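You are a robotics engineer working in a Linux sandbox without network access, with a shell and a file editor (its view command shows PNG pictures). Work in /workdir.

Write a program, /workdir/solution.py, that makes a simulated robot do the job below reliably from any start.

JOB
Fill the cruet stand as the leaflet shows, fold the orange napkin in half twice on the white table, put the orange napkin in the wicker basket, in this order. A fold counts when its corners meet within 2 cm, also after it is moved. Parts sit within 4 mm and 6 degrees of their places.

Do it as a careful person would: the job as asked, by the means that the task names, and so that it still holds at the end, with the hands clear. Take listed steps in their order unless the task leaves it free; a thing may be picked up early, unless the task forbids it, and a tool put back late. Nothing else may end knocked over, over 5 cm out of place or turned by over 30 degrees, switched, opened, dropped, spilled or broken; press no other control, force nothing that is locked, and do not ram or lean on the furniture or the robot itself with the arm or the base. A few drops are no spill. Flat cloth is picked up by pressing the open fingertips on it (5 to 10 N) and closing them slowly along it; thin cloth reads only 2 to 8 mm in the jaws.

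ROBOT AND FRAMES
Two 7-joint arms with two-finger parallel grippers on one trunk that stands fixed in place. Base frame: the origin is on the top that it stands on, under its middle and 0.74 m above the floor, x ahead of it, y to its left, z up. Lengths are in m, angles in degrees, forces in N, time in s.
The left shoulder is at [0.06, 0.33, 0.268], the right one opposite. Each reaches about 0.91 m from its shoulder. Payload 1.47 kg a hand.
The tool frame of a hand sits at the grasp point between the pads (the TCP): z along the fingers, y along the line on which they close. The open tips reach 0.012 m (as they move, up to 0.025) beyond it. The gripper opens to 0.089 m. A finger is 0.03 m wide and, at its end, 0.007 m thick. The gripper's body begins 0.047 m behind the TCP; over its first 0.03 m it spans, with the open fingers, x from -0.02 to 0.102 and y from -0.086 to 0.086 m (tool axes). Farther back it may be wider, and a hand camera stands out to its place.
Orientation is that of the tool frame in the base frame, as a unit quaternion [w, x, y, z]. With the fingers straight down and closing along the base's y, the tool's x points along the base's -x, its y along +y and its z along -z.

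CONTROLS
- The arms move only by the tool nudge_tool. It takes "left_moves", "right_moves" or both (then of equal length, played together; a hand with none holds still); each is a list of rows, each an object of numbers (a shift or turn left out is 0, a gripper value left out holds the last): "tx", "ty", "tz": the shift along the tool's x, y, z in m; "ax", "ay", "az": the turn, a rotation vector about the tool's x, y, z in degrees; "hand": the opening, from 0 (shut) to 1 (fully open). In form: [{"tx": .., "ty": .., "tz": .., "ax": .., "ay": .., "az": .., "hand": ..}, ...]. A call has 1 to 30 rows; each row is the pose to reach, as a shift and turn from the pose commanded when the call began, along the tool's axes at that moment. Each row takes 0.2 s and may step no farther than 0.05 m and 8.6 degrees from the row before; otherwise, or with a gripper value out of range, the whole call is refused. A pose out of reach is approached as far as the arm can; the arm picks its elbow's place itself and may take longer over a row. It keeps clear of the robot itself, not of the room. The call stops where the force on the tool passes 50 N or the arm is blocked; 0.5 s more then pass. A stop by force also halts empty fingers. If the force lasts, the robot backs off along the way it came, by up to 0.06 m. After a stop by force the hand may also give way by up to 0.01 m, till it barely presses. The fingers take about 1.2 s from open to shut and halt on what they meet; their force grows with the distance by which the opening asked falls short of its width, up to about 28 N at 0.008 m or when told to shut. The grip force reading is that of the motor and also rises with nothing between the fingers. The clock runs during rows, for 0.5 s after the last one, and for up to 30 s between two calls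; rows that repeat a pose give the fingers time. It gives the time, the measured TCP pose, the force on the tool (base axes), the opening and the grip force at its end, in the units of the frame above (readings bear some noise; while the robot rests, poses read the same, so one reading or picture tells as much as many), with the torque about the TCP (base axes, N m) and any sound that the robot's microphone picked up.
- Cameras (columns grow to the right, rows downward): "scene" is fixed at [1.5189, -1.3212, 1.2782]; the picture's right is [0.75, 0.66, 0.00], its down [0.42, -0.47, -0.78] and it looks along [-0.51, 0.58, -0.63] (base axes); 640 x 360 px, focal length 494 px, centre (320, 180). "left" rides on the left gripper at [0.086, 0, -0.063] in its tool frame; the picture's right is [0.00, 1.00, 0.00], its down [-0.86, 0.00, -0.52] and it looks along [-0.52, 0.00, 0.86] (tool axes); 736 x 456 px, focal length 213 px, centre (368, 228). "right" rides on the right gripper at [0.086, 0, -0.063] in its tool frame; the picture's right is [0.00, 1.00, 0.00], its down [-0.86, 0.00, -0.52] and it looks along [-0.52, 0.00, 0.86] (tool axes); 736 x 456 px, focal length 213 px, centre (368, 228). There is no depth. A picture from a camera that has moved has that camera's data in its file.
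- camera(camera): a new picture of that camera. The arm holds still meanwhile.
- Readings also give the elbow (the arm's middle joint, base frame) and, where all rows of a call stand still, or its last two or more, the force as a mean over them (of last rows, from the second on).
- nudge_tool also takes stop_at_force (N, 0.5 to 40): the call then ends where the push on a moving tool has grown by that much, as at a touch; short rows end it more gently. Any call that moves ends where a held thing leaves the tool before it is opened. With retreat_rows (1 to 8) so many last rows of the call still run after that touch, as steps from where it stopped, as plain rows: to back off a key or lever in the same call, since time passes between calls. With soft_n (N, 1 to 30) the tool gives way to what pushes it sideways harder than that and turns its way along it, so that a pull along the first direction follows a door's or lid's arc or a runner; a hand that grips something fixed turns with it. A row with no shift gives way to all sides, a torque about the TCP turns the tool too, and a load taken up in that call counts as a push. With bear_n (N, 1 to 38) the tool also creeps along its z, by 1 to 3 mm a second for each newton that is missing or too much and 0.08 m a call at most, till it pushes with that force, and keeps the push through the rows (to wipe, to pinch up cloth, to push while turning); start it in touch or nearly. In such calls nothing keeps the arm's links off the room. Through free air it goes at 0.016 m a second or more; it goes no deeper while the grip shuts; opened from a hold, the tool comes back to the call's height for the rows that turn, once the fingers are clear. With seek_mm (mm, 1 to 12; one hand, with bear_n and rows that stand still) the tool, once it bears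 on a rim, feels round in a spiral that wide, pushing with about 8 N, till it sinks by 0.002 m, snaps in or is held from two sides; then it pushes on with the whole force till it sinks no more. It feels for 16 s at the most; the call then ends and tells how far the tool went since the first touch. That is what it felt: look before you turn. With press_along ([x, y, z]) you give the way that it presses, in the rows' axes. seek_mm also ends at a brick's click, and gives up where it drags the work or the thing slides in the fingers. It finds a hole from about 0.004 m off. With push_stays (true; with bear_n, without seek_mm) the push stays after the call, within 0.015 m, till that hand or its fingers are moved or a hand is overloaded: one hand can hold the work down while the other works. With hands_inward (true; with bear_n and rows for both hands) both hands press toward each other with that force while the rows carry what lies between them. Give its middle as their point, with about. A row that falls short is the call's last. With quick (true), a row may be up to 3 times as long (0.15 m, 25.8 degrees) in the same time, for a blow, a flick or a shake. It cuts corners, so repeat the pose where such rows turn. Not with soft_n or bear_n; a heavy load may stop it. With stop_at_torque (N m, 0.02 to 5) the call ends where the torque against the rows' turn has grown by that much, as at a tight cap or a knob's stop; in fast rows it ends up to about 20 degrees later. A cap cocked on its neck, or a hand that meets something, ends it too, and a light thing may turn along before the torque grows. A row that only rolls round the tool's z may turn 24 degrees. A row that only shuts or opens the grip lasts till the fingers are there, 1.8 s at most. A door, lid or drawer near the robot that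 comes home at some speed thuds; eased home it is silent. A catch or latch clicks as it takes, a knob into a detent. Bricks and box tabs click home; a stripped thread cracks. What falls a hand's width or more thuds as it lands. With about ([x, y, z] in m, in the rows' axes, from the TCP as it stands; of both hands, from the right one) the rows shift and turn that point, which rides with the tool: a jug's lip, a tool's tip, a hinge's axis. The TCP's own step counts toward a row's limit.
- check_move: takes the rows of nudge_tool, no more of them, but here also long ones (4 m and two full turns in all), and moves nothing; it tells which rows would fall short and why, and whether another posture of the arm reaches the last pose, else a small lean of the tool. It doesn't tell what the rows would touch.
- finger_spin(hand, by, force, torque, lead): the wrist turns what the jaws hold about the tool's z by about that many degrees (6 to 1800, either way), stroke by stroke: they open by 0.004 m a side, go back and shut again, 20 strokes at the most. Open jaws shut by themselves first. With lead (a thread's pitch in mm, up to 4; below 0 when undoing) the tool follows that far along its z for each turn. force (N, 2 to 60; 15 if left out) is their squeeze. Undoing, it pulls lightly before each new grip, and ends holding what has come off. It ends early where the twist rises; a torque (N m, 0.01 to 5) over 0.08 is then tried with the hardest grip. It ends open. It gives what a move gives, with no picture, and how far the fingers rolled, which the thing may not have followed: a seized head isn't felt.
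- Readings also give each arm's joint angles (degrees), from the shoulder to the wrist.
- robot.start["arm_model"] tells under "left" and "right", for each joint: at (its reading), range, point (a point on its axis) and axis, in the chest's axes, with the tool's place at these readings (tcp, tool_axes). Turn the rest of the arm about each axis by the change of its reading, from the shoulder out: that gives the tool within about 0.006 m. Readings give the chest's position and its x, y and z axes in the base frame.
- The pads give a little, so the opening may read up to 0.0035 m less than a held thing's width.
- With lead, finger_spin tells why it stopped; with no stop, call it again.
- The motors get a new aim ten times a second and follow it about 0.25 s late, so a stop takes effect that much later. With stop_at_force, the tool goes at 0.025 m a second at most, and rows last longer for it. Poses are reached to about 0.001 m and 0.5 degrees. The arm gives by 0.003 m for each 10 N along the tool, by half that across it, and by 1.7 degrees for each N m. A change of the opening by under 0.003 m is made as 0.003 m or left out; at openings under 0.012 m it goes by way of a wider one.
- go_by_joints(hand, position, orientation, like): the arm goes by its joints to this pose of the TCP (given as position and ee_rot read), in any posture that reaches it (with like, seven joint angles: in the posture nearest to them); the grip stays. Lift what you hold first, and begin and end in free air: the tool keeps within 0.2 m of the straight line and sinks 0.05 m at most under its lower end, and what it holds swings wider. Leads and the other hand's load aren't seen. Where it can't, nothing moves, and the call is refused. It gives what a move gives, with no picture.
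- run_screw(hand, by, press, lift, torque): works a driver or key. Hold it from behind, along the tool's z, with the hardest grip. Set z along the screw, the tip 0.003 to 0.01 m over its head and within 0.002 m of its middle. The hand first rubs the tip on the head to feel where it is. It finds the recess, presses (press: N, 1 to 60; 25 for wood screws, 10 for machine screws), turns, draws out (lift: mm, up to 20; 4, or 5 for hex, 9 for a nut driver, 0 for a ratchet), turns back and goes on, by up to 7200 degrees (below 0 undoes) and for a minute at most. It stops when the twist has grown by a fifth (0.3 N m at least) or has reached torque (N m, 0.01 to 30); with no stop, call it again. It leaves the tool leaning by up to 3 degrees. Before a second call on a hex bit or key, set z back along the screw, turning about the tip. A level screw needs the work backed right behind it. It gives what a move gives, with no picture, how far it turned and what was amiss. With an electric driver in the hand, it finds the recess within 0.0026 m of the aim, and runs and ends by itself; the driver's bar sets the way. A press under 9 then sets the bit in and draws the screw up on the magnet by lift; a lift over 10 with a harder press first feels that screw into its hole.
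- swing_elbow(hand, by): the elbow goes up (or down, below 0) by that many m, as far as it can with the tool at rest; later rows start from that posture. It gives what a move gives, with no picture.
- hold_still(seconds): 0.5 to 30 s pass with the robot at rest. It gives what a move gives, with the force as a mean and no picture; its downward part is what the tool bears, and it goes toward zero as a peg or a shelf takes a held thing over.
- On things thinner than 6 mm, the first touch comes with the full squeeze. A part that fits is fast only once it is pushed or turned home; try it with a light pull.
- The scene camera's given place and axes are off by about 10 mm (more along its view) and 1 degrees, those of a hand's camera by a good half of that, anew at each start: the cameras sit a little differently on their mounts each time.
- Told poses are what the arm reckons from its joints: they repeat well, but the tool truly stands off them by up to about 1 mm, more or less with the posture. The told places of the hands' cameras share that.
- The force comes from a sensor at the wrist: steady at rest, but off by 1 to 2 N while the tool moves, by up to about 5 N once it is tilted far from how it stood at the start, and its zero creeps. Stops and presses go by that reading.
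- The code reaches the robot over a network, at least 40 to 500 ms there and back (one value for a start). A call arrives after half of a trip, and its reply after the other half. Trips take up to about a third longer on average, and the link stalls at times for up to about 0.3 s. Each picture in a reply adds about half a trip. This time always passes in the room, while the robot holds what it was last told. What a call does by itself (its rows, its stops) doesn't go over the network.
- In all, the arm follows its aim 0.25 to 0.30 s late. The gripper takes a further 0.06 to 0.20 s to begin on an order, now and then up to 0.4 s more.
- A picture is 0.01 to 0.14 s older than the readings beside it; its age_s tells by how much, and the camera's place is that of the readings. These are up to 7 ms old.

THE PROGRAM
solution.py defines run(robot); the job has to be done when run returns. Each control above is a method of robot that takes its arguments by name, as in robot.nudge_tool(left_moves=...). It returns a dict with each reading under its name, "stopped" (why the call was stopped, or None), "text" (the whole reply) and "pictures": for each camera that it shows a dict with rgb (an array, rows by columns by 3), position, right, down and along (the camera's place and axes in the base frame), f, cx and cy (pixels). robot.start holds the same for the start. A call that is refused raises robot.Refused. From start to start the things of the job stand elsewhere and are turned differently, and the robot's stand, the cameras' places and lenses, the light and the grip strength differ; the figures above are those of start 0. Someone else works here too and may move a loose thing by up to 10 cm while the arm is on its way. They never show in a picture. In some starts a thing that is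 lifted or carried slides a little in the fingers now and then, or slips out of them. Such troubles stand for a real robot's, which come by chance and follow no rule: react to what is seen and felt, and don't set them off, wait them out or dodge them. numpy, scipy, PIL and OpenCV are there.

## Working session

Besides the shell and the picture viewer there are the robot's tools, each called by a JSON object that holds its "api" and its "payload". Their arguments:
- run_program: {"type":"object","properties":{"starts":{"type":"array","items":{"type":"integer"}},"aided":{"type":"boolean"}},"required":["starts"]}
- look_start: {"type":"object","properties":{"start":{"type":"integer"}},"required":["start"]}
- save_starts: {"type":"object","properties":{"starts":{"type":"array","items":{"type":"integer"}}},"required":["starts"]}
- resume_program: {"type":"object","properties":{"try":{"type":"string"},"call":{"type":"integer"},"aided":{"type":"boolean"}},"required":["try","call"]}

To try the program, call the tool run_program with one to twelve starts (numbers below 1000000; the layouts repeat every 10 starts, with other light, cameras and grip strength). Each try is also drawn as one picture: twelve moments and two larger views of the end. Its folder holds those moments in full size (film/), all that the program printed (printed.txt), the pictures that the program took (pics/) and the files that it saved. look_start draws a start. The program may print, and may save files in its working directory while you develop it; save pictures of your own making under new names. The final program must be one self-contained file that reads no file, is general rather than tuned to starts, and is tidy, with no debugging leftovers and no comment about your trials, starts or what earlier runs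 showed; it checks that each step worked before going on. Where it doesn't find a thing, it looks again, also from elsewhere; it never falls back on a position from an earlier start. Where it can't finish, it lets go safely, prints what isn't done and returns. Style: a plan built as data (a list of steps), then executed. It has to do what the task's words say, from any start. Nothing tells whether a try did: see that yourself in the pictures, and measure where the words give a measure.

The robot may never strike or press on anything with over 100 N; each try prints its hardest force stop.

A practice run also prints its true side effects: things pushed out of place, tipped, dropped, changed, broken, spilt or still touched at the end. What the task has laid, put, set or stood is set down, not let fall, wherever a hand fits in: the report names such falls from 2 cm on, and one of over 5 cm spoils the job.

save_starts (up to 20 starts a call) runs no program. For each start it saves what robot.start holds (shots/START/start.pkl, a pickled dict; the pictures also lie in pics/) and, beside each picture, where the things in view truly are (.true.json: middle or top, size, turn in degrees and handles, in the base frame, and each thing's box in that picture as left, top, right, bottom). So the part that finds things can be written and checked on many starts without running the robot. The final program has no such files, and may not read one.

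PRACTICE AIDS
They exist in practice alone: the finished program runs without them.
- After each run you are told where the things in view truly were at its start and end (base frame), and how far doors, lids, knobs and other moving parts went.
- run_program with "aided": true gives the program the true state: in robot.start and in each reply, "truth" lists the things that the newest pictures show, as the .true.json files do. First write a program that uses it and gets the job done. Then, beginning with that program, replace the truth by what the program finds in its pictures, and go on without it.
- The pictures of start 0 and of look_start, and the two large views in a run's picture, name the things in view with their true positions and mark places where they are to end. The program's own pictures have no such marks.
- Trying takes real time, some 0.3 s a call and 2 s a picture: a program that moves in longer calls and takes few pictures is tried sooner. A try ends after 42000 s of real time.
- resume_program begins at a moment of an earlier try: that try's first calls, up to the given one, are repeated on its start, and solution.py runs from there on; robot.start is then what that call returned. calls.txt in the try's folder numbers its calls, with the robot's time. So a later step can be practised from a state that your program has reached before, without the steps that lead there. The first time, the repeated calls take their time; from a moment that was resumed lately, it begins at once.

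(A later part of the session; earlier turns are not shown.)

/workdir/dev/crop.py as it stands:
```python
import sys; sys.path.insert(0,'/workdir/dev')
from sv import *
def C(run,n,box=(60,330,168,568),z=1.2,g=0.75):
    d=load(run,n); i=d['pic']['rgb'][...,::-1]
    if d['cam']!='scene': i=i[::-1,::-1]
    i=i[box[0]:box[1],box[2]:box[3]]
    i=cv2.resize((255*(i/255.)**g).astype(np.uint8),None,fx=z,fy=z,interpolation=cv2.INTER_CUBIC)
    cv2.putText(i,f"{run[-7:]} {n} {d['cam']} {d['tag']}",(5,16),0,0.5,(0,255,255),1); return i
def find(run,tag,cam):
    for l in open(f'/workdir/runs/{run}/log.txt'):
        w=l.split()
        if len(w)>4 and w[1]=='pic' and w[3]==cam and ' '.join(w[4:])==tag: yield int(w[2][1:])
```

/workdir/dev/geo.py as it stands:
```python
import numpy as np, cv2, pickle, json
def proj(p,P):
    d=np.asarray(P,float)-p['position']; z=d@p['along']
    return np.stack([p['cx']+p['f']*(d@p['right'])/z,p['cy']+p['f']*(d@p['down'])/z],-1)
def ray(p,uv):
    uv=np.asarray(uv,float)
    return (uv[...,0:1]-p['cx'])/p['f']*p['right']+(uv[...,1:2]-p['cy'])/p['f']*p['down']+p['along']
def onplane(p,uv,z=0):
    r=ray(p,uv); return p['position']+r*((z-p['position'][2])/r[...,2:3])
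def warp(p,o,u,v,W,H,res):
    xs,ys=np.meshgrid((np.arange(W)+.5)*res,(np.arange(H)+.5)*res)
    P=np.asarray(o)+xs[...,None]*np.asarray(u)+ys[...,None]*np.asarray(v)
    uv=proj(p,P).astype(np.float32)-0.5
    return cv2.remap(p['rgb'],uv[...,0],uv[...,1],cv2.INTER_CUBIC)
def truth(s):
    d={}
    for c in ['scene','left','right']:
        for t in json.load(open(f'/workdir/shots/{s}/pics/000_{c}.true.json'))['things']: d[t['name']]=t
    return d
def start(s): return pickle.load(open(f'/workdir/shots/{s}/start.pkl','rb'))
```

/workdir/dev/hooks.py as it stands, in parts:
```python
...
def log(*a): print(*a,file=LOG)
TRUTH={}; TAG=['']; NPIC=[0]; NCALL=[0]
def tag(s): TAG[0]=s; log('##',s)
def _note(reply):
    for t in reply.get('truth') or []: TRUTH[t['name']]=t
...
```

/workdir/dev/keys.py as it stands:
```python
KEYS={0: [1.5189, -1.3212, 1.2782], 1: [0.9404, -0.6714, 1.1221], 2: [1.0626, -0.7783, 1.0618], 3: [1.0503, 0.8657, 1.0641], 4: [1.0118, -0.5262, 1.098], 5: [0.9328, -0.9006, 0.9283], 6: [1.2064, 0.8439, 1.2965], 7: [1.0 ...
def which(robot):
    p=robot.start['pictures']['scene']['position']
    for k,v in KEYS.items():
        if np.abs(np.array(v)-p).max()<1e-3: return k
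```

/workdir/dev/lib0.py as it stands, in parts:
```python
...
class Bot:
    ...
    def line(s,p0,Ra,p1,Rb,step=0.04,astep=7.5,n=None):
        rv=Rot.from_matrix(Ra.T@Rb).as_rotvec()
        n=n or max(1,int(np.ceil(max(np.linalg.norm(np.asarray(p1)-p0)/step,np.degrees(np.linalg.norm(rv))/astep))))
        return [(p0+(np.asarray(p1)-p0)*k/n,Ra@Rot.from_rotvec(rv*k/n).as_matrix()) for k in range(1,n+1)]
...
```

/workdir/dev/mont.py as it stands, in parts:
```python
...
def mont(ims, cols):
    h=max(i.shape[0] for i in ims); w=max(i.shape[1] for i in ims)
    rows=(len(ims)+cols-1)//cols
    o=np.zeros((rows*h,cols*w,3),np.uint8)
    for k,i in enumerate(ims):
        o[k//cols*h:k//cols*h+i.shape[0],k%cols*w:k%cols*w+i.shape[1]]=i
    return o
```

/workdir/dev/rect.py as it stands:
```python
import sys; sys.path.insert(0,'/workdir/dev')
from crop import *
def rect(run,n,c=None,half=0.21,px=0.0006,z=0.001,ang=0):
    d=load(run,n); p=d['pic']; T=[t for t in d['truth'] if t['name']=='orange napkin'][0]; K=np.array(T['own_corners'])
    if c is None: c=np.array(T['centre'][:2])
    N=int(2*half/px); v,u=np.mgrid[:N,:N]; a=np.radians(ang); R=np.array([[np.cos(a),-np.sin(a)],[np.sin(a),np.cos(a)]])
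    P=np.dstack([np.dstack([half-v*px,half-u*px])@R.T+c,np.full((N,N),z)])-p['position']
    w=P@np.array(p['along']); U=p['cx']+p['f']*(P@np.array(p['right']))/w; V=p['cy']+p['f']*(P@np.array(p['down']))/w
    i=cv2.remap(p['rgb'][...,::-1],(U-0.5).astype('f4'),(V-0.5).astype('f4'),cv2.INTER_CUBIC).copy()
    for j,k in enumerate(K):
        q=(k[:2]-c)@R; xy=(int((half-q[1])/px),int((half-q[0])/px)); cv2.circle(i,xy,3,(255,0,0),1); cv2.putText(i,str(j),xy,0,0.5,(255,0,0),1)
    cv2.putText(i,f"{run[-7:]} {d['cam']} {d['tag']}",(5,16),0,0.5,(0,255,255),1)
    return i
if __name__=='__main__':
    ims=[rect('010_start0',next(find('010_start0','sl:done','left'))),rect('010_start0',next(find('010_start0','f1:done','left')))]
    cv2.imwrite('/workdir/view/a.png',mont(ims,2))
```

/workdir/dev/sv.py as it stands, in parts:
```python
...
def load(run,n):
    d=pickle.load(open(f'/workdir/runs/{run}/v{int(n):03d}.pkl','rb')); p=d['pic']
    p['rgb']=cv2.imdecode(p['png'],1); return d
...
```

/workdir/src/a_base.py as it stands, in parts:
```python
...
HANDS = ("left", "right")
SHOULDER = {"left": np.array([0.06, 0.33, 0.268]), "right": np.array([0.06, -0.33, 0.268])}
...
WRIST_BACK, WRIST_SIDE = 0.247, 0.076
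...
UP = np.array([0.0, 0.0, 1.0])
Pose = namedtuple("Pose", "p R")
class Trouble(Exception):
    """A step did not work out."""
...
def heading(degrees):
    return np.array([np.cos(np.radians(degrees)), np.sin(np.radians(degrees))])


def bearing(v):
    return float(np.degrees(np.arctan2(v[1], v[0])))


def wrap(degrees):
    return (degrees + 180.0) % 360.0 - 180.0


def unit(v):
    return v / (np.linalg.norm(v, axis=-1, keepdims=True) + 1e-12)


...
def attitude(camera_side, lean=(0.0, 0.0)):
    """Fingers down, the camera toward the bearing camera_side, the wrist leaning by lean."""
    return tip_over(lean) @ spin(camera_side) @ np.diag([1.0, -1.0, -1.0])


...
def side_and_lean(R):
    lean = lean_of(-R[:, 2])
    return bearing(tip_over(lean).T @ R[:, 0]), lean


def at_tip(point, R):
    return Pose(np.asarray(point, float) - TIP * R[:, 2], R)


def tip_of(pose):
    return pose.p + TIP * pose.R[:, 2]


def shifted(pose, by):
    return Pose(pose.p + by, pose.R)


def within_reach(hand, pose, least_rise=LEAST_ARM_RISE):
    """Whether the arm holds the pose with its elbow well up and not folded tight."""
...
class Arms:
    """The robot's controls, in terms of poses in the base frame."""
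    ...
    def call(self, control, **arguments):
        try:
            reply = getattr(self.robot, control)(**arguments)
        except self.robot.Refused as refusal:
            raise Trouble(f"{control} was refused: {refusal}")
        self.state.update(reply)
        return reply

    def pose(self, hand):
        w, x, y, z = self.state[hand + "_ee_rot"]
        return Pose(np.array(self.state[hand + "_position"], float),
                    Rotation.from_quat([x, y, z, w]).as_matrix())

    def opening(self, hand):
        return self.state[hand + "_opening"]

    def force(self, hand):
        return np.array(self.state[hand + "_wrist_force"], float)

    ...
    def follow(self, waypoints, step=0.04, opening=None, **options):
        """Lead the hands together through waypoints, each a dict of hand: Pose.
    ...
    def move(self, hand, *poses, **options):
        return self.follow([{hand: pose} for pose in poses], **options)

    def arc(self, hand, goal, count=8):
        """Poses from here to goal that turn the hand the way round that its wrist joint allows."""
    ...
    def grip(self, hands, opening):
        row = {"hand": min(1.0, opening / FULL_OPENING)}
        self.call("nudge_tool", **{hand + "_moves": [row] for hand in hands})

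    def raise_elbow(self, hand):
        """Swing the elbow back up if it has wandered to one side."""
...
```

```bash
cd /workdir; ls runs/012_start0; sed -n 15,19p runs/012_start0/calls.txt | cut -c1-400; python - <<'E'
import pickle,glob,numpy as np
from scipy.spatial.transform import Rotation as R
for run in sorted(glob.glob('runs/012_start*'))+sorted(glob.glob('runs/011_start1*')):
    for f in sorted(glob.glob(run+'/v*.pkl')):
        d=pickle.load(open(f,'rb'))
        if d['tag'] in('f2:down','f2:mid') and d['cam']=='left':
            s=d['st']; print(run[5:],d['tag'],s['left_wrist_force'],s['left_torque'],s['right_wrist_force'],s['right_torque']); break
E
python - <<'E'
import sys; sys.path.insert(0,'/workdir/dev')
from rect import *
ims=[]
for run in ('012_start0','012_start1'):
    n=next(find(run,'sl:done','left')); d=load(run,n); T=[t for t in d['truth'] if t['name']=='orange napkin'][0]; K=np.array(T['own_corners'])[:,:2]; c=K.mean(0)
    i=rect(run,n,c=c,half=0.2,px=0.0005); P=lambda p:(int((0.2-(p[1]-c[1]))/0.0005),int((0.2-(p[0]-c[0]))/0.0005))
    for a in np.arange(0,17,8)/16:
        cv2.line(i,P(K[0]+(K[1]-K[0])*a),P(K[3]+(K[2]-K[3])*a),(255,0,0),1); cv2.line(i,P(K[0]+(K[3]-K[0])*a),P(K[1]+(K[2]-K[1])*a),(255,0,0),1)
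    ims.append(i)
cv2.imwrite('/workdir/view/a.png',mont(ims,2))
E
```

```text
calls.txt
film
film.png
log.txt
pics
printed.txt
solution.py
v000.pkl
v001.pkl
v002.pkl
v003.pkl
v004.pkl
v005.pkl
v006.pkl
v007.pkl
v008.pkl
v009.pkl
v010.pkl
v011.pkl
v012.pkl
v013.pkl
v014.pkl
v015.pkl
v016.pkl
v017.pkl
v018.pkl
v019.pkl
15 31.7 s nudge_tool
16 33.3 s nudge_tool
17 44.5 s nudge_tool
18 46.2 s nudge_tool
19 47.8 s nudge_tool
012_start0 f2:down [-1.2, 0.3, 5.7] [0.1, 0.26, 0.02] [-0.4, -1.2, 4.4] [-0.1, -0.13, -0.05]
012_start1 f2:down [-0.8, -0.3, 3.0] [0.0, 0.02, -0.02] [-0.2, -1.9, 4.8] [-0.11, -0.11, -0.08]
012_start10 f2:down [-1.3, 0.2, 10.9] [0.07, 0.09, 0.02] [-0.9, -1.5, 10.0] [-0.07, 0.14, -0.02]
012_start12 f2:down [-1.4, 1.3, 11.2] [0.06, 0.25, 0.03] [-1.5, -1.3, 9.4] [-0.11, 0.14, -0.01]
012_start3 f2:down [-1.4, -0.7, 4.4] [0.07, 0.14, 0.02] [-0.4, -1.9, 2.9] [-0.05, -0.04, -0.04]
012_start4 f2:down [-1.2, 0.5, 7.3] [0.14, 0.27, -0.01] [0.8, 0.2, 1.8] [-0.07, 0.05, 0.02]
012_start5 f2:down [-0.9, 0.4, 7.4] [0.03, 0.12, -0.01] [0.3, -2.2, 5.4] [-0.13, -0.13, -0.07]
012_start7 f2:down [-1.3, 2.1, 5.7] [0.18, -0.09, 0.1] [0.2, -1.9, 5.0] [0.01, -0.12, -0.05]
012_start8 f2:down [-1.3, 0.3, 6.4] [0.04, -0.05, 0.0] [0.4, -2.4, 5.5] [-0.07, -0.14, -0.08]
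012_start9 f2:down [-0.9, 0.6, 5.6] [0.09, 0.24, 0.0] [0.1, -2.3, 5.1] [-0.09, -0.15, -0.07]
011_start10 f2:mid [0.5, -1.2, 7.8] [0.06, -0.18, 0.01] [0.7, -0.3, 7.7] [-0.06, 0.06, 0.0]
011_start12 f2:mid [1.2, -0.9, 8.4] [0.09, -0.1, -0.01] [0.2, 1.1, 8.7] [-0.03, 0.01, -0.02]
```

View /workdir/view/a.png

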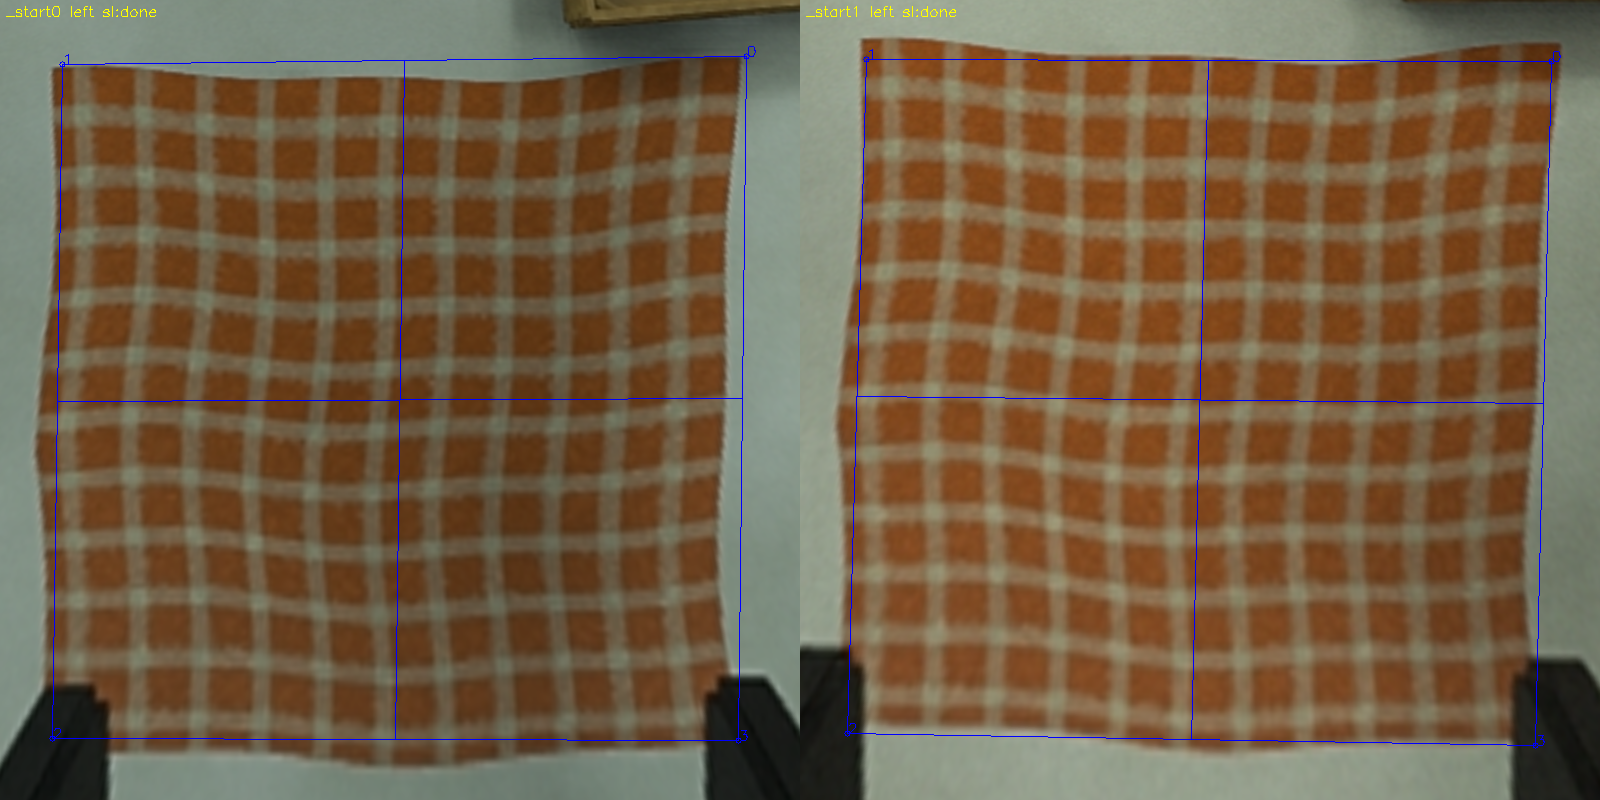

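```bash
cd /workdir
cat > dev/e11.py <<'E'
SIGN={'right':-1,'left':1}
ext=lambda o: 0.025-0.055*(1-np.sqrt(1-(max(0,o-0.018)/0.11)**2))
def reach(h,tip,side,lean=(0,0),pitch_only=False):
    tip=np.asarray(tip,float); home=(SHOULDER[h]-tip)[:2]; t=unit(home)*(1 if np.linalg.norm(home)>0.45 else -1)
    if pitch_only: t=heading(side)*np.sign(heading(side)@t)
    for more in range(0,46,2):
        P=at_tip(tip,attitude(side,np.asarray(lean,float)+t*more))
        if within_reach(h,P) and np.linalg.norm((P.p-WRIST_BACK*P.R[:,2]-SHOULDER[h])[:2])>0.25: return shifted(P,UP*0.015*abs(P.R[2,0]))
    raise Trouble(f'{h} cannot reach {tip}')
def run(robot):
    k=which(robot); A=Arms(robot); _note(robot.start)
    #  fold-1 shift, bite, K yaw, overshoot, E depth, iron
    V={0:(.005,.027,-60,.06,.025,0),1:(.005,.027,-60,0,.025,0),2:(.005,.032,-60,.06,.025,0),3:(.005,.027,-30,.06,.025,0),4:(.005,.032,-60,0,.025,0),5:(.008,.027,-85,.06,.02,0),
       6:(.008,.027,-85,0,.02,0),7:(.005,.032,0,.06,.03,0),8:(.005,.024,-60,0,.03,0),9:(.008,.032,-30,.06,.02,0),10:(.005,.027,-60,.06,.025,1),12:(.005,.027,-60,0,.025,1)}[k]
    print(V); ix=[]
    def pic(s,*cs):
        for c in cs: tag(s); A.call('camera',camera=c)
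        t=TRUTH['orange napkin']; log(s,'own',t['own_corners'],'out',t['corners'],t['top_z'],t['lies_open'])
        return np.array(t['own_corners'])
    def say(name,C):
        f=lambda v: '(%d,%d,%d)'%tuple(np.round(1000*v)) if abs(v[2])>0.006 else '(%d,%d)'%tuple(np.round(1000*v[:2]))
        n=C[ix]; D=max(np.linalg.norm(a-b) for a in n for b in n)
        print(name,'low',f(n[2]-n[0]),'top',f(n[3]-n[1]),*(('top-low',f((n[1]+n[3]-n[0]-n[2])/2),'max',int(D*1000)) if D<0.2 else ()),'z',TRUTH['orange napkin']['top_z'])
    def go(goal,op=None):
        L={h:A.arc(h,goal[h]) for h in goal}; A.follow([{h:L[h][i] for h in L} for i in range(8)],step=0.045,opening=op)
    def view(name,point,side=45,z=0.15):
        go({'left':reach('left',np.r_[point-heading(side)*0.03,z],side)},0.089); return pic(name,'left')
    def touch(G,bear,level=True):
        # G: hand -> (xy, side, lean, opening)
        at=lambda h,z: reach(h,np.r_[G[h][0],z],G[h][1],G[h][2],True)
        for h in G:
            if abs(A.opening(h)-G[h][3])>0.003: A.grip([h],G[h][3])
        A.follow([{h:at(h,z) for h in G} for z in (0.06,0.03)])
        A.follow([{h:at(h,0.010+ext(G[h][3])-0.025) for h in G}],step=0.008)
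        zero={h:(A.force(h),np.array(A.state[h+'_torque'])) for h in G}; turn={h:0.0 for h in G}; L=[]
        for it in range(5):
            A.call('nudge_tool',**{h+'_moves':[{'ax':turn[h]}]*(6 if it==0 else 4) for h in G},bear_n=bear,push_stays=True); lev={}
            for h in G:
                R=A.pose(h).R; F=A.force(h)-zero[h][0]; M=np.array(A.state[h+'_torque'])-zero[h][1]-np.cross(R[:,2]*ext(G[h][3]),F)
                lev[h]=M@R[:,0]/max(F[2],2)/(G[h][3]/2+0.003); turn[h]=float(np.clip(lev[h],-1,1)*0.5*(abs(lev[h])>0.3))
            L.append([round(float(v),1) for v in lev.values()]); log('level',L[-1],[np.round(side_and_lean(A.pose(h).R)[1],2) for h in G])
            if not level or not any(turn.values()): break
        return L
    def sweep(S,to,bear):
        # S: hand -> level shift made while the jaws go to the opening
        for tries in range(2):
            M={}; n=max(4,int(max(abs(A.opening(h)-to) for h in S)/0.005))
            for h in S:
                R=A.pose(h).R; o0=A.opening(h); rows=[]
                for t in np.arange(1,n+1)/n:
                    o=o0+(to-o0)*t; d=R.T@np.r_[S[h]*t*(tries==0),ext(o)-ext(o0)]
                    rows.append(dict(tx=d[0],ty=d[1],tz=d[2],hand=min(1,max(o,min(o0,0.014))/0.089) if t<1 else min(1,to/0.089)))
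                M[h+'_moves']=rows+[rows[-1]]*3
            r=A.call('nudge_tool',**M,bear_n=bear)
            if not r['stopped']: break
            print('  stopped',r['stopped'][:60])
        if to==0:
            rows=[{'tz':z,'hand':0.0} for z in (-0.002,-0.004,-0.005,-0.005,-0.006,-0.006)]
            A.call('nudge_tool',**{h+'_moves':rows for h in S})
    def up(hs,dz,step=0.012): A.follow([{h:shifted(A.pose(h),UP*dz) for h in hs}],step=step)
    def free(hs,name,wide=0.04):
        for o in (0.016,0.026,wide): A.grip(hs,o)
        pic(name+':open','left')
        A.follow([{h:shifted(A.pose(h),-A.pose(h).R[:,2]*0.05) for h in hs}],step=0.012)
        A.follow([{h:reach(h,tip_of(A.pose(h))+UP*0.11,*side_and_lean(A.pose(h).R)) for h in hs}])
    def spread(start,out,bear=3,op=0.089):
        side=min((out+90,out-90),key=lambda s:abs(wrap(s-30))); side=wrap(side)
        go({'left':reach('left',np.r_[start,0.1],side)},0.016); touch({'left':(start,side,(0,0),0.016)},bear,False)
        sweep({'left':heading(out)*(op-0.016)/2},op,bear); up(['left'],0.1,0.03)
    def park(): go({'right':at_tip([0.36,yc-0.2,0.33],attitude(0))})
    def take(name,K,E,out,U,W,bite,depth):
        # K by its corner, E by the crease loop; returns the tips
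        n=-unit(out*U+W); side=bearing(-n); op=2*bite+0.01; p=K+n*(bite-0.015)
        go({'left':reach('left',np.r_[p,0.12],side)},op); A.raise_elbow('left')
        L=touch({'left':(p,side,(0,0),op)},6); sweep({'left':n*bite},0,6); T={'left':tip_of(A.pose('left'))[:2]}; pic(name+':K','left')
        A.move('left',reach('left',np.r_[T['left'],0.012],side,W*22))
        op=depth+0.009; q=E-out*U*0.012+W*(depth-op/2); sr=bearing(U)
        go({'right':reach('right',np.r_[q,0.2],sr)},op); A.raise_elbow('right')
        touch({'right':(q,sr,(0,0),op)},6,False); pic(name+':Edown','right'); sweep({'right':W*op/2},0,6); T['right']=tip_of(A.pose('right'))[:2]; pic(name+':E','right')
        A.follow([{'left':reach('left',np.r_[T['left'],0.035],side,W*15),'right':reach('right',np.r_[T['right'],0.035],sr,-W*10)}],step=0.008)
        print(' ',name,L,A.opening('left'),A.opening('right'))
        return T,{'left':side,'right':sr}
    def ends(U,W,out):
        O=np.array(TRUTH['orange napkin']['corners'])[:,:2]; return O[np.argmax(O@(out*U-W))]
    try:
        ty=TRUTH['white table']['top'][1]
        B=TRUTH['wicker basket inside']; b=np.array(B['top'][:2]); ac2=B['yaw']
        bx=b[0]-0.12*(abs(np.cos(np.radians(ac2)))+abs(np.sin(np.radians(ac2))))
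        C=np.array(TRUTH['orange napkin']['own_corners'])[:,:2]; c=C.mean(0)
        ix+=[int(np.argmax((C-c)@np.array(d))) for d in [(-1,-1),(-1,1),(1,-1),(1,1)]]; nr,nl,fr,fl=C[ix]
        ac=bearing(nl-nr+fl-fr); goal=np.array([bx-0.02-0.172,max(ty+0.225,0.22)]); yc=max(ty+0.04,0.09)
        A.follow([{h:Pose(np.r_[A.pose(h).p[:2],0.36],A.pose(h).R) for h in HANDS}])
        A.move('right',Pose(np.array([0.5,A.pose('right').p[1],0.36]),A.pose('right').R))
        at=lambda c,a,z: at_tip(np.r_[c,z],attitude(a-90))
        go({'left':at(c,ac,0.22),'right':at_tip([0.5,-0.2,0.33],attitude(90))},0.07); A.raise_elbow('right'); A.raise_elbow('left')
        A.move('left',at(c,ac,0.015)); A.move('left',at(c,ac,-0.002),step=0.006)
        A.call('nudge_tool',left_moves=[{}]*3,bear_n=5); z=tip_of(A.pose('left'))[2]
        A.move('left',at(np.array([goal[0],c[1]-0.02]),90,z),step=0.02,bear_n=5); z=tip_of(A.pose('left'))[2]
        A.move('left',at(goal,90,z),step=0.02,bear_n=5)
        A.move('left',at(goal,90,0.03),at(goal+[0.08,0],90,0.25))
        C=pic('sl:done','left')
        nr,nl,fr,fl=C[ix,:2]; r,l=(nr+fr)/2,(nl+fl)/2; ac=bearing(l-r); m=(l+r)/2+heading(ac)*V[0]; half=np.linalg.norm(l-r)/2-0.021
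        line=lambda m,a,z: {h:reach(h,np.r_[m+g*heading(a)*half,z],a) for h,g in SIGN.items()}
        P=line(m,ac,0.2); go({'left':P['left'],'right':at_tip([0.45,max(ty,0)-0.05,0.3],attitude(90))},0.08); A.follow([P]); A.raise_elbow('right'); A.raise_elbow('left')
        tag('f1:start'); L=touch({h:(m+g*heading(ac)*half,ac-10,(0,0),0.08) for h,g in SIGN.items()},7)
        sweep({h:np.zeros(2) for h in HANDS},0,7); C=pic('f1:pinched','left'); n=C[ix]
        print(' f1',L,'gaps',int(1000*(n[2]-n[0])[0]),int(1000*(n[3]-n[1])[0]))
        A.follow([line(m,ac,0.04)],step=0.008); hang=0.132
        A.follow([line(m,ac,hang+0.025)],step=0.02)
        e=np.array([goal[0],yc+0.045]); s=e+[0,hang+0.04]; Y=np.array([0,1.])
        A.follow([line(m+(s-m)*t,ac*(1-t),hang+0.025) for t in np.arange(1,7)/6],step=0.022)
        A.follow([line(s,0,hang+0.012),line(s-Y*0.05,0,hang-0.015),line(e+Y*0.02,0,0.02),line(e,0,0.012)],step=0.02)
        A.grip(HANDS,0.022); A.follow([line(e,0,0.052),line(e,0,0.2)],step=0.02); park()
        C=view('f1:done',np.array([0.47,yc+0.1])); say('fold1',C)
        r,l=(C[ix[0],:2]+C[ix[2],:2])/2,(C[ix[1],:2]+C[ix[3],:2])/2; a0=bearing(l-r); U,W=heading(a0),heading(a0+90)
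        if V[5]:
            for d in (0.02,0.1,0.18): spread(l-U*d-W*0.115,a0-90,5)
            C=view('f1:ironed',np.array([0.47,yc+0.03]),0); say('ironed',C); l=(C[ix[1],:2]+C[ix[3],:2])/2
        T,S=take('a',l,ends(U,W,1),1,U,W,V[1],V[4]); lean={'left':W*15,'right':-W*10}
        at=lambda h,u,z,yaw=0,more=(0,0): reach(h,np.r_[T[h]+U*(u-T[h]@U),z],S[h]+yaw,lean[h]+np.array(more))
        u0=(np.array([0.585,l[1]]))@U
        A.follow([{h:at(h,u0,0.14) for h in T}],step=0.02); C=pic('a:up','left'); say(' up',C)
        low=(C[ix[0],:2]+C[ix[2],:2])/2; side_shift=W*((low-l)@W); u1=low@U+0.04-V[3]; path=[]
        for h in T: T[h]=T[h]+side_shift
        uc=low@U+0.17-V[3]/2; path=[{h:at(h,uc+0.02,0.15+V[3]/2) for h in T}]
        for t in np.arange(1,7)/6:
            z=0.018+(0.132+V[3]/2)*np.cos(t*np.pi/2); u=uc+(u1-uc)*np.sin(t*np.pi/2)
            path.append({'left':at('left',u,z,V[2]*t,W*8*t),'right':at('right',u,z,0,-U*30*t-W*4*t)})
        A.follow(path,step=0.02); C=pic('a:laid','left','right'); say(' laid',C)
        free(HANDS,'a'); park(); aim=low-U*V[3]
        C=view('a:done',aim+U*0.05-W*0.08); say('freed',C)
        n=unit(U-W); spread(aim+n*0.085,a0+135); C=view('a:spreadK',aim+U*0.05-W*0.08); say(' spreadK',C)
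        spread(aim+U*0.09-W*0.135,a0+180); C=view('a:spreadE',aim+U*0.05-W*0.08); say(' spreadE',C)
        if V[3]:
            top=(C[ix[1],:2]+C[ix[3],:2])/2; E=ends(U,W,-1); low=(C[ix[0],:2]+C[ix[2],:2])/2
            T,S=take('b',top,E,-1,U,W,max(V[1],0.03),V[4]); end={'left':T['left']+low-top,'right':T['right']+U*((low-E)@U)+W*((low-top)@W)}
            at=lambda h,du,z: reach(h,np.r_[end[h]+U*du,z],S[h],lean[h])
            A.follow([{h:at(h,du,z) for h in T} for du,z in ((0,0.11),(0.07,0.145),(0.15,0.145))],step=0.02); C=pic('b:up','left'); say(' up',C)
            now=(C[ix[0],:2]+C[ix[2],:2])/2
            for h in T: end[h]=end[h]+now-low
            A.follow([{h:at(h,0.14*(1-np.sin(t*np.pi/2)),0.011+0.125*np.cos(t*np.pi/2)) for h in T} for t in np.arange(1,7)/6],step=0.02)
            C=pic('b:laid','left','right'); free(HANDS,'b',0.055); park()
            C=view('b:done',low+U*0.05-W*0.08); say('FOLD2',C)
        K=C[:,:2].mean(0); E=ends(U,W,-1)
        T,S=take('c',K,E,-1,U,W,0.04,0.03)
        A.follow([{h:reach(h,np.r_[T[h]+U*du,z],S[h],lean[h]) for h in T} for du,z in ((0.03,0.1),(0.11,0.17),(0.12,0.225))],step=0.02); C=pic('c:up','left'); say(' up',C)
        Ub,Wb=heading(ac2-90),heading(ac2); turn=ac2-90-a0; rel={h:np.array([(T[h]-K)@U,(T[h]-K)@W]) for h in T}; Kb=b-Ub*0.087+Wb*0.082
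        at=lambda h,du,z: reach(h,np.r_[Kb+Ub*(rel[h][0]+du)+Wb*rel[h][1],z],S[h]+turn,lean[h])
        A.follow([{h:at(h,0.13,0.225) for h in T}],step=0.025); pic('c:hang','left','scene')
        A.follow([{h:at(h,du,z) for h in T} for du,z in ((0.14,0.16),(0.095,0.11),(0.015,0.035),(0,0.017))],step=0.02); C=pic('c:laid','left','right'); say(' laid',C)
        free(HANDS,'c',0.05); park(); C=view('c:done',b); say('BASKET',C)
    except Trouble as e:
        print('TROUBLE',TAG[0],e); pic('trouble','right','left')
E
cat > dev/mock11.py <<'E'
import sys; sys.path.insert(0,'/workdir/dev')
from mock import *
import copy
os.makedirs('/tmp/mock',exist_ok=True); os.chdir('/tmp/mock')
import solution as S
class M(Mock):
    def camera(s,camera):
        T={t['name']:t for t in copy.deepcopy(s.start['truth'])}; N=T['orange napkin']; ty=T['white table']['top'][1]; B=T['wicker basket inside']; a=np.radians(B['yaw'])
        gx=B['top'][0]-0.12*(abs(np.cos(a))+abs(np.sin(a)))-0.192; yc=max(ty+0.04,0.09)
        C=np.array(N['own_corners']); sg=np.sign(C[:,:2]-C[:,:2].mean(0)); t=S.TAG[0]; x0,x1=gx-0.17,gx+0.17
        if t.startswith(('sl','f1:p')): C[:,:2]=[gx,max(ty+0.225,0.22)]+sg*0.1715
        else:
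            C[:,0]=gx+sg[:,1]*0.1715; C[:,1]=yc+0.17
            if t[0] in 'abc' and t[:3] not in('a:K','a:E'): C[:,0]=np.where(sg[:,1]>0,0.30 if t[0]=='a' else 0.36,0.36); x0=0.30 if t[0]=='a' else 0.36; x1=0.52
        N['corners']=[[x0,yc+0.01,0],[x1,yc+0.01,0],[x0,yc+0.17,0],[x1,yc+0.17,0]]
        N['own_corners']=C.tolist()
        return {'pictures':{camera:s.start['pictures'][camera]},'truth':list(T.values())}
for k in list(range(11))+[12]: S.run(M(k))
E
cat dev/mock.py | head -40; cat src/a_base.py dev/keys.py dev/hooks.py dev/e11.py > solution.py; python dev/mock11.py | grep -E "TROUBLE|^\(0|BASK|Error"
```

```text
import sys, os; sys.path.insert(0,'/workdir/dev'); sys.path.insert(0,'/workdir')
from geo import *
from scipy.spatial.transform import Rotation as Rot
class Mock:
    class Refused(Exception): pass
    def __init__(s,k):
        s.start=start(k); s.start['truth']=list(truth(k).values()); s.st={a:b for a,b in s.start.items() if a not in('pictures','truth')}; s.st['stopped']=None; s.st['text']=''
    def nudge_tool(s,left_moves=None,right_moves=None,**kw):
        for h,rows in (('left',left_moves),('right',right_moves)):
            if not rows: continue
            assert len(rows)<=30
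            w,x,y,z=s.st[h+'_ee_rot']; R=Rot.from_quat([x,y,z,w]); p=np.array(s.st[h+'_position']); lt=np.zeros(3); lr=Rot.identity()
            for r in rows:
                t=np.array([r.get(k,0) for k in('tx','ty','tz')]); q=Rot.from_rotvec([r.get(k,0) for k in('ax','ay','az')],degrees=True)
                assert np.linalg.norm(t-lt)<=0.05 and np.degrees((lr.inv()*q).magnitude())<=8.6,(t,lt); lt,lr=t,q
                if 'hand' in r: assert 0<=r['hand']<=1; s.st[h+'_opening']=max(0.002,r['hand']*0.089)
            s.st[h+'_position']=(p+R.apply(t)).round(4).tolist(); x,y,z,w=(R*q).as_quat(); s.st[h+'_ee_rot']=[w,x,y,z]; s.st['time_s']+=0.2*len(rows)+0.5
        return dict(s.st)
    def camera(s,camera): return {'pictures':{camera:s.start['pictures'][camera]},'truth':s.start['truth']}
    def swing_elbow(s,**k): return dict(s.st)
    def hold_still(s,**k): return dict(s.st)
if __name__=='__main__':
    os.makedirs('/tmp/mock',exist_ok=True); os.chdir('/tmp/mock')
    import solution
    if len(sys.argv)>2: solution.within_reach=lambda *a,**k: True
    solution.run(Mock(int(sys.argv[1])))
(0.005, 0.027, -60, 0.06, 0.025, 0)
BASKET low (0,0) top (0,0) top-low (0,0) max 0 z 0.002
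(0.005, 0.027, -60, 0, 0.025, 0)
BASKET low (0,0) top (0,0) top-low (0,0) max 0 z 0.002
(0.005, 0.032, -60, 0.06, 0.025, 0)
BASKET low (0,0) top (0,0) top-low (0,0) max 0 z 0.002
(0.005, 0.027, -30, 0.06, 0.025, 0)
BASKET low (0,0) top (0,0) top-low (0,0) max 0 z 0.002
(0.005, 0.032, -60, 0, 0.025, 0)
BASKET low (0,0) top (0,0) top-low (0,0) max 0 z 0.002
(0.008, 0.027, -85, 0.06, 0.02, 0)
BASKET low (0,0) top (0,0) top-low (0,0) max 0 z 0.002
(0.008, 0.027, -85, 0, 0.02, 0)
BASKET low (0,0) top (0,0) top-low (0,0) max 0 z 0.002
(0.005, 0.032, 0, 0.06, 0.03, 0)
BASKET low (0,0) top (0,0) top-low (0,0) max 0 z 0.002
(0.005, 0.024, -60, 0, 0.03, 0)
BASKET low (0,0) top (0,0) top-low (0,0) max 0 z 0.002
(0.008, 0.032, -30, 0.06, 0.02, 0)
BASKET low (0,0) top (0,0) top-low (0,0) max 0 z 0.002
(0.005, 0.027, -60, 0.06, 0.025, 1)
BASKET low (0,0) top (0,0) top-low (0,0) max 0 z 0.002
(0.005, 0.027, -60, 0, 0.025, 1)
BASKET low (0,0) top (0,0) top-low (0,0) max 0 z 0.002
```

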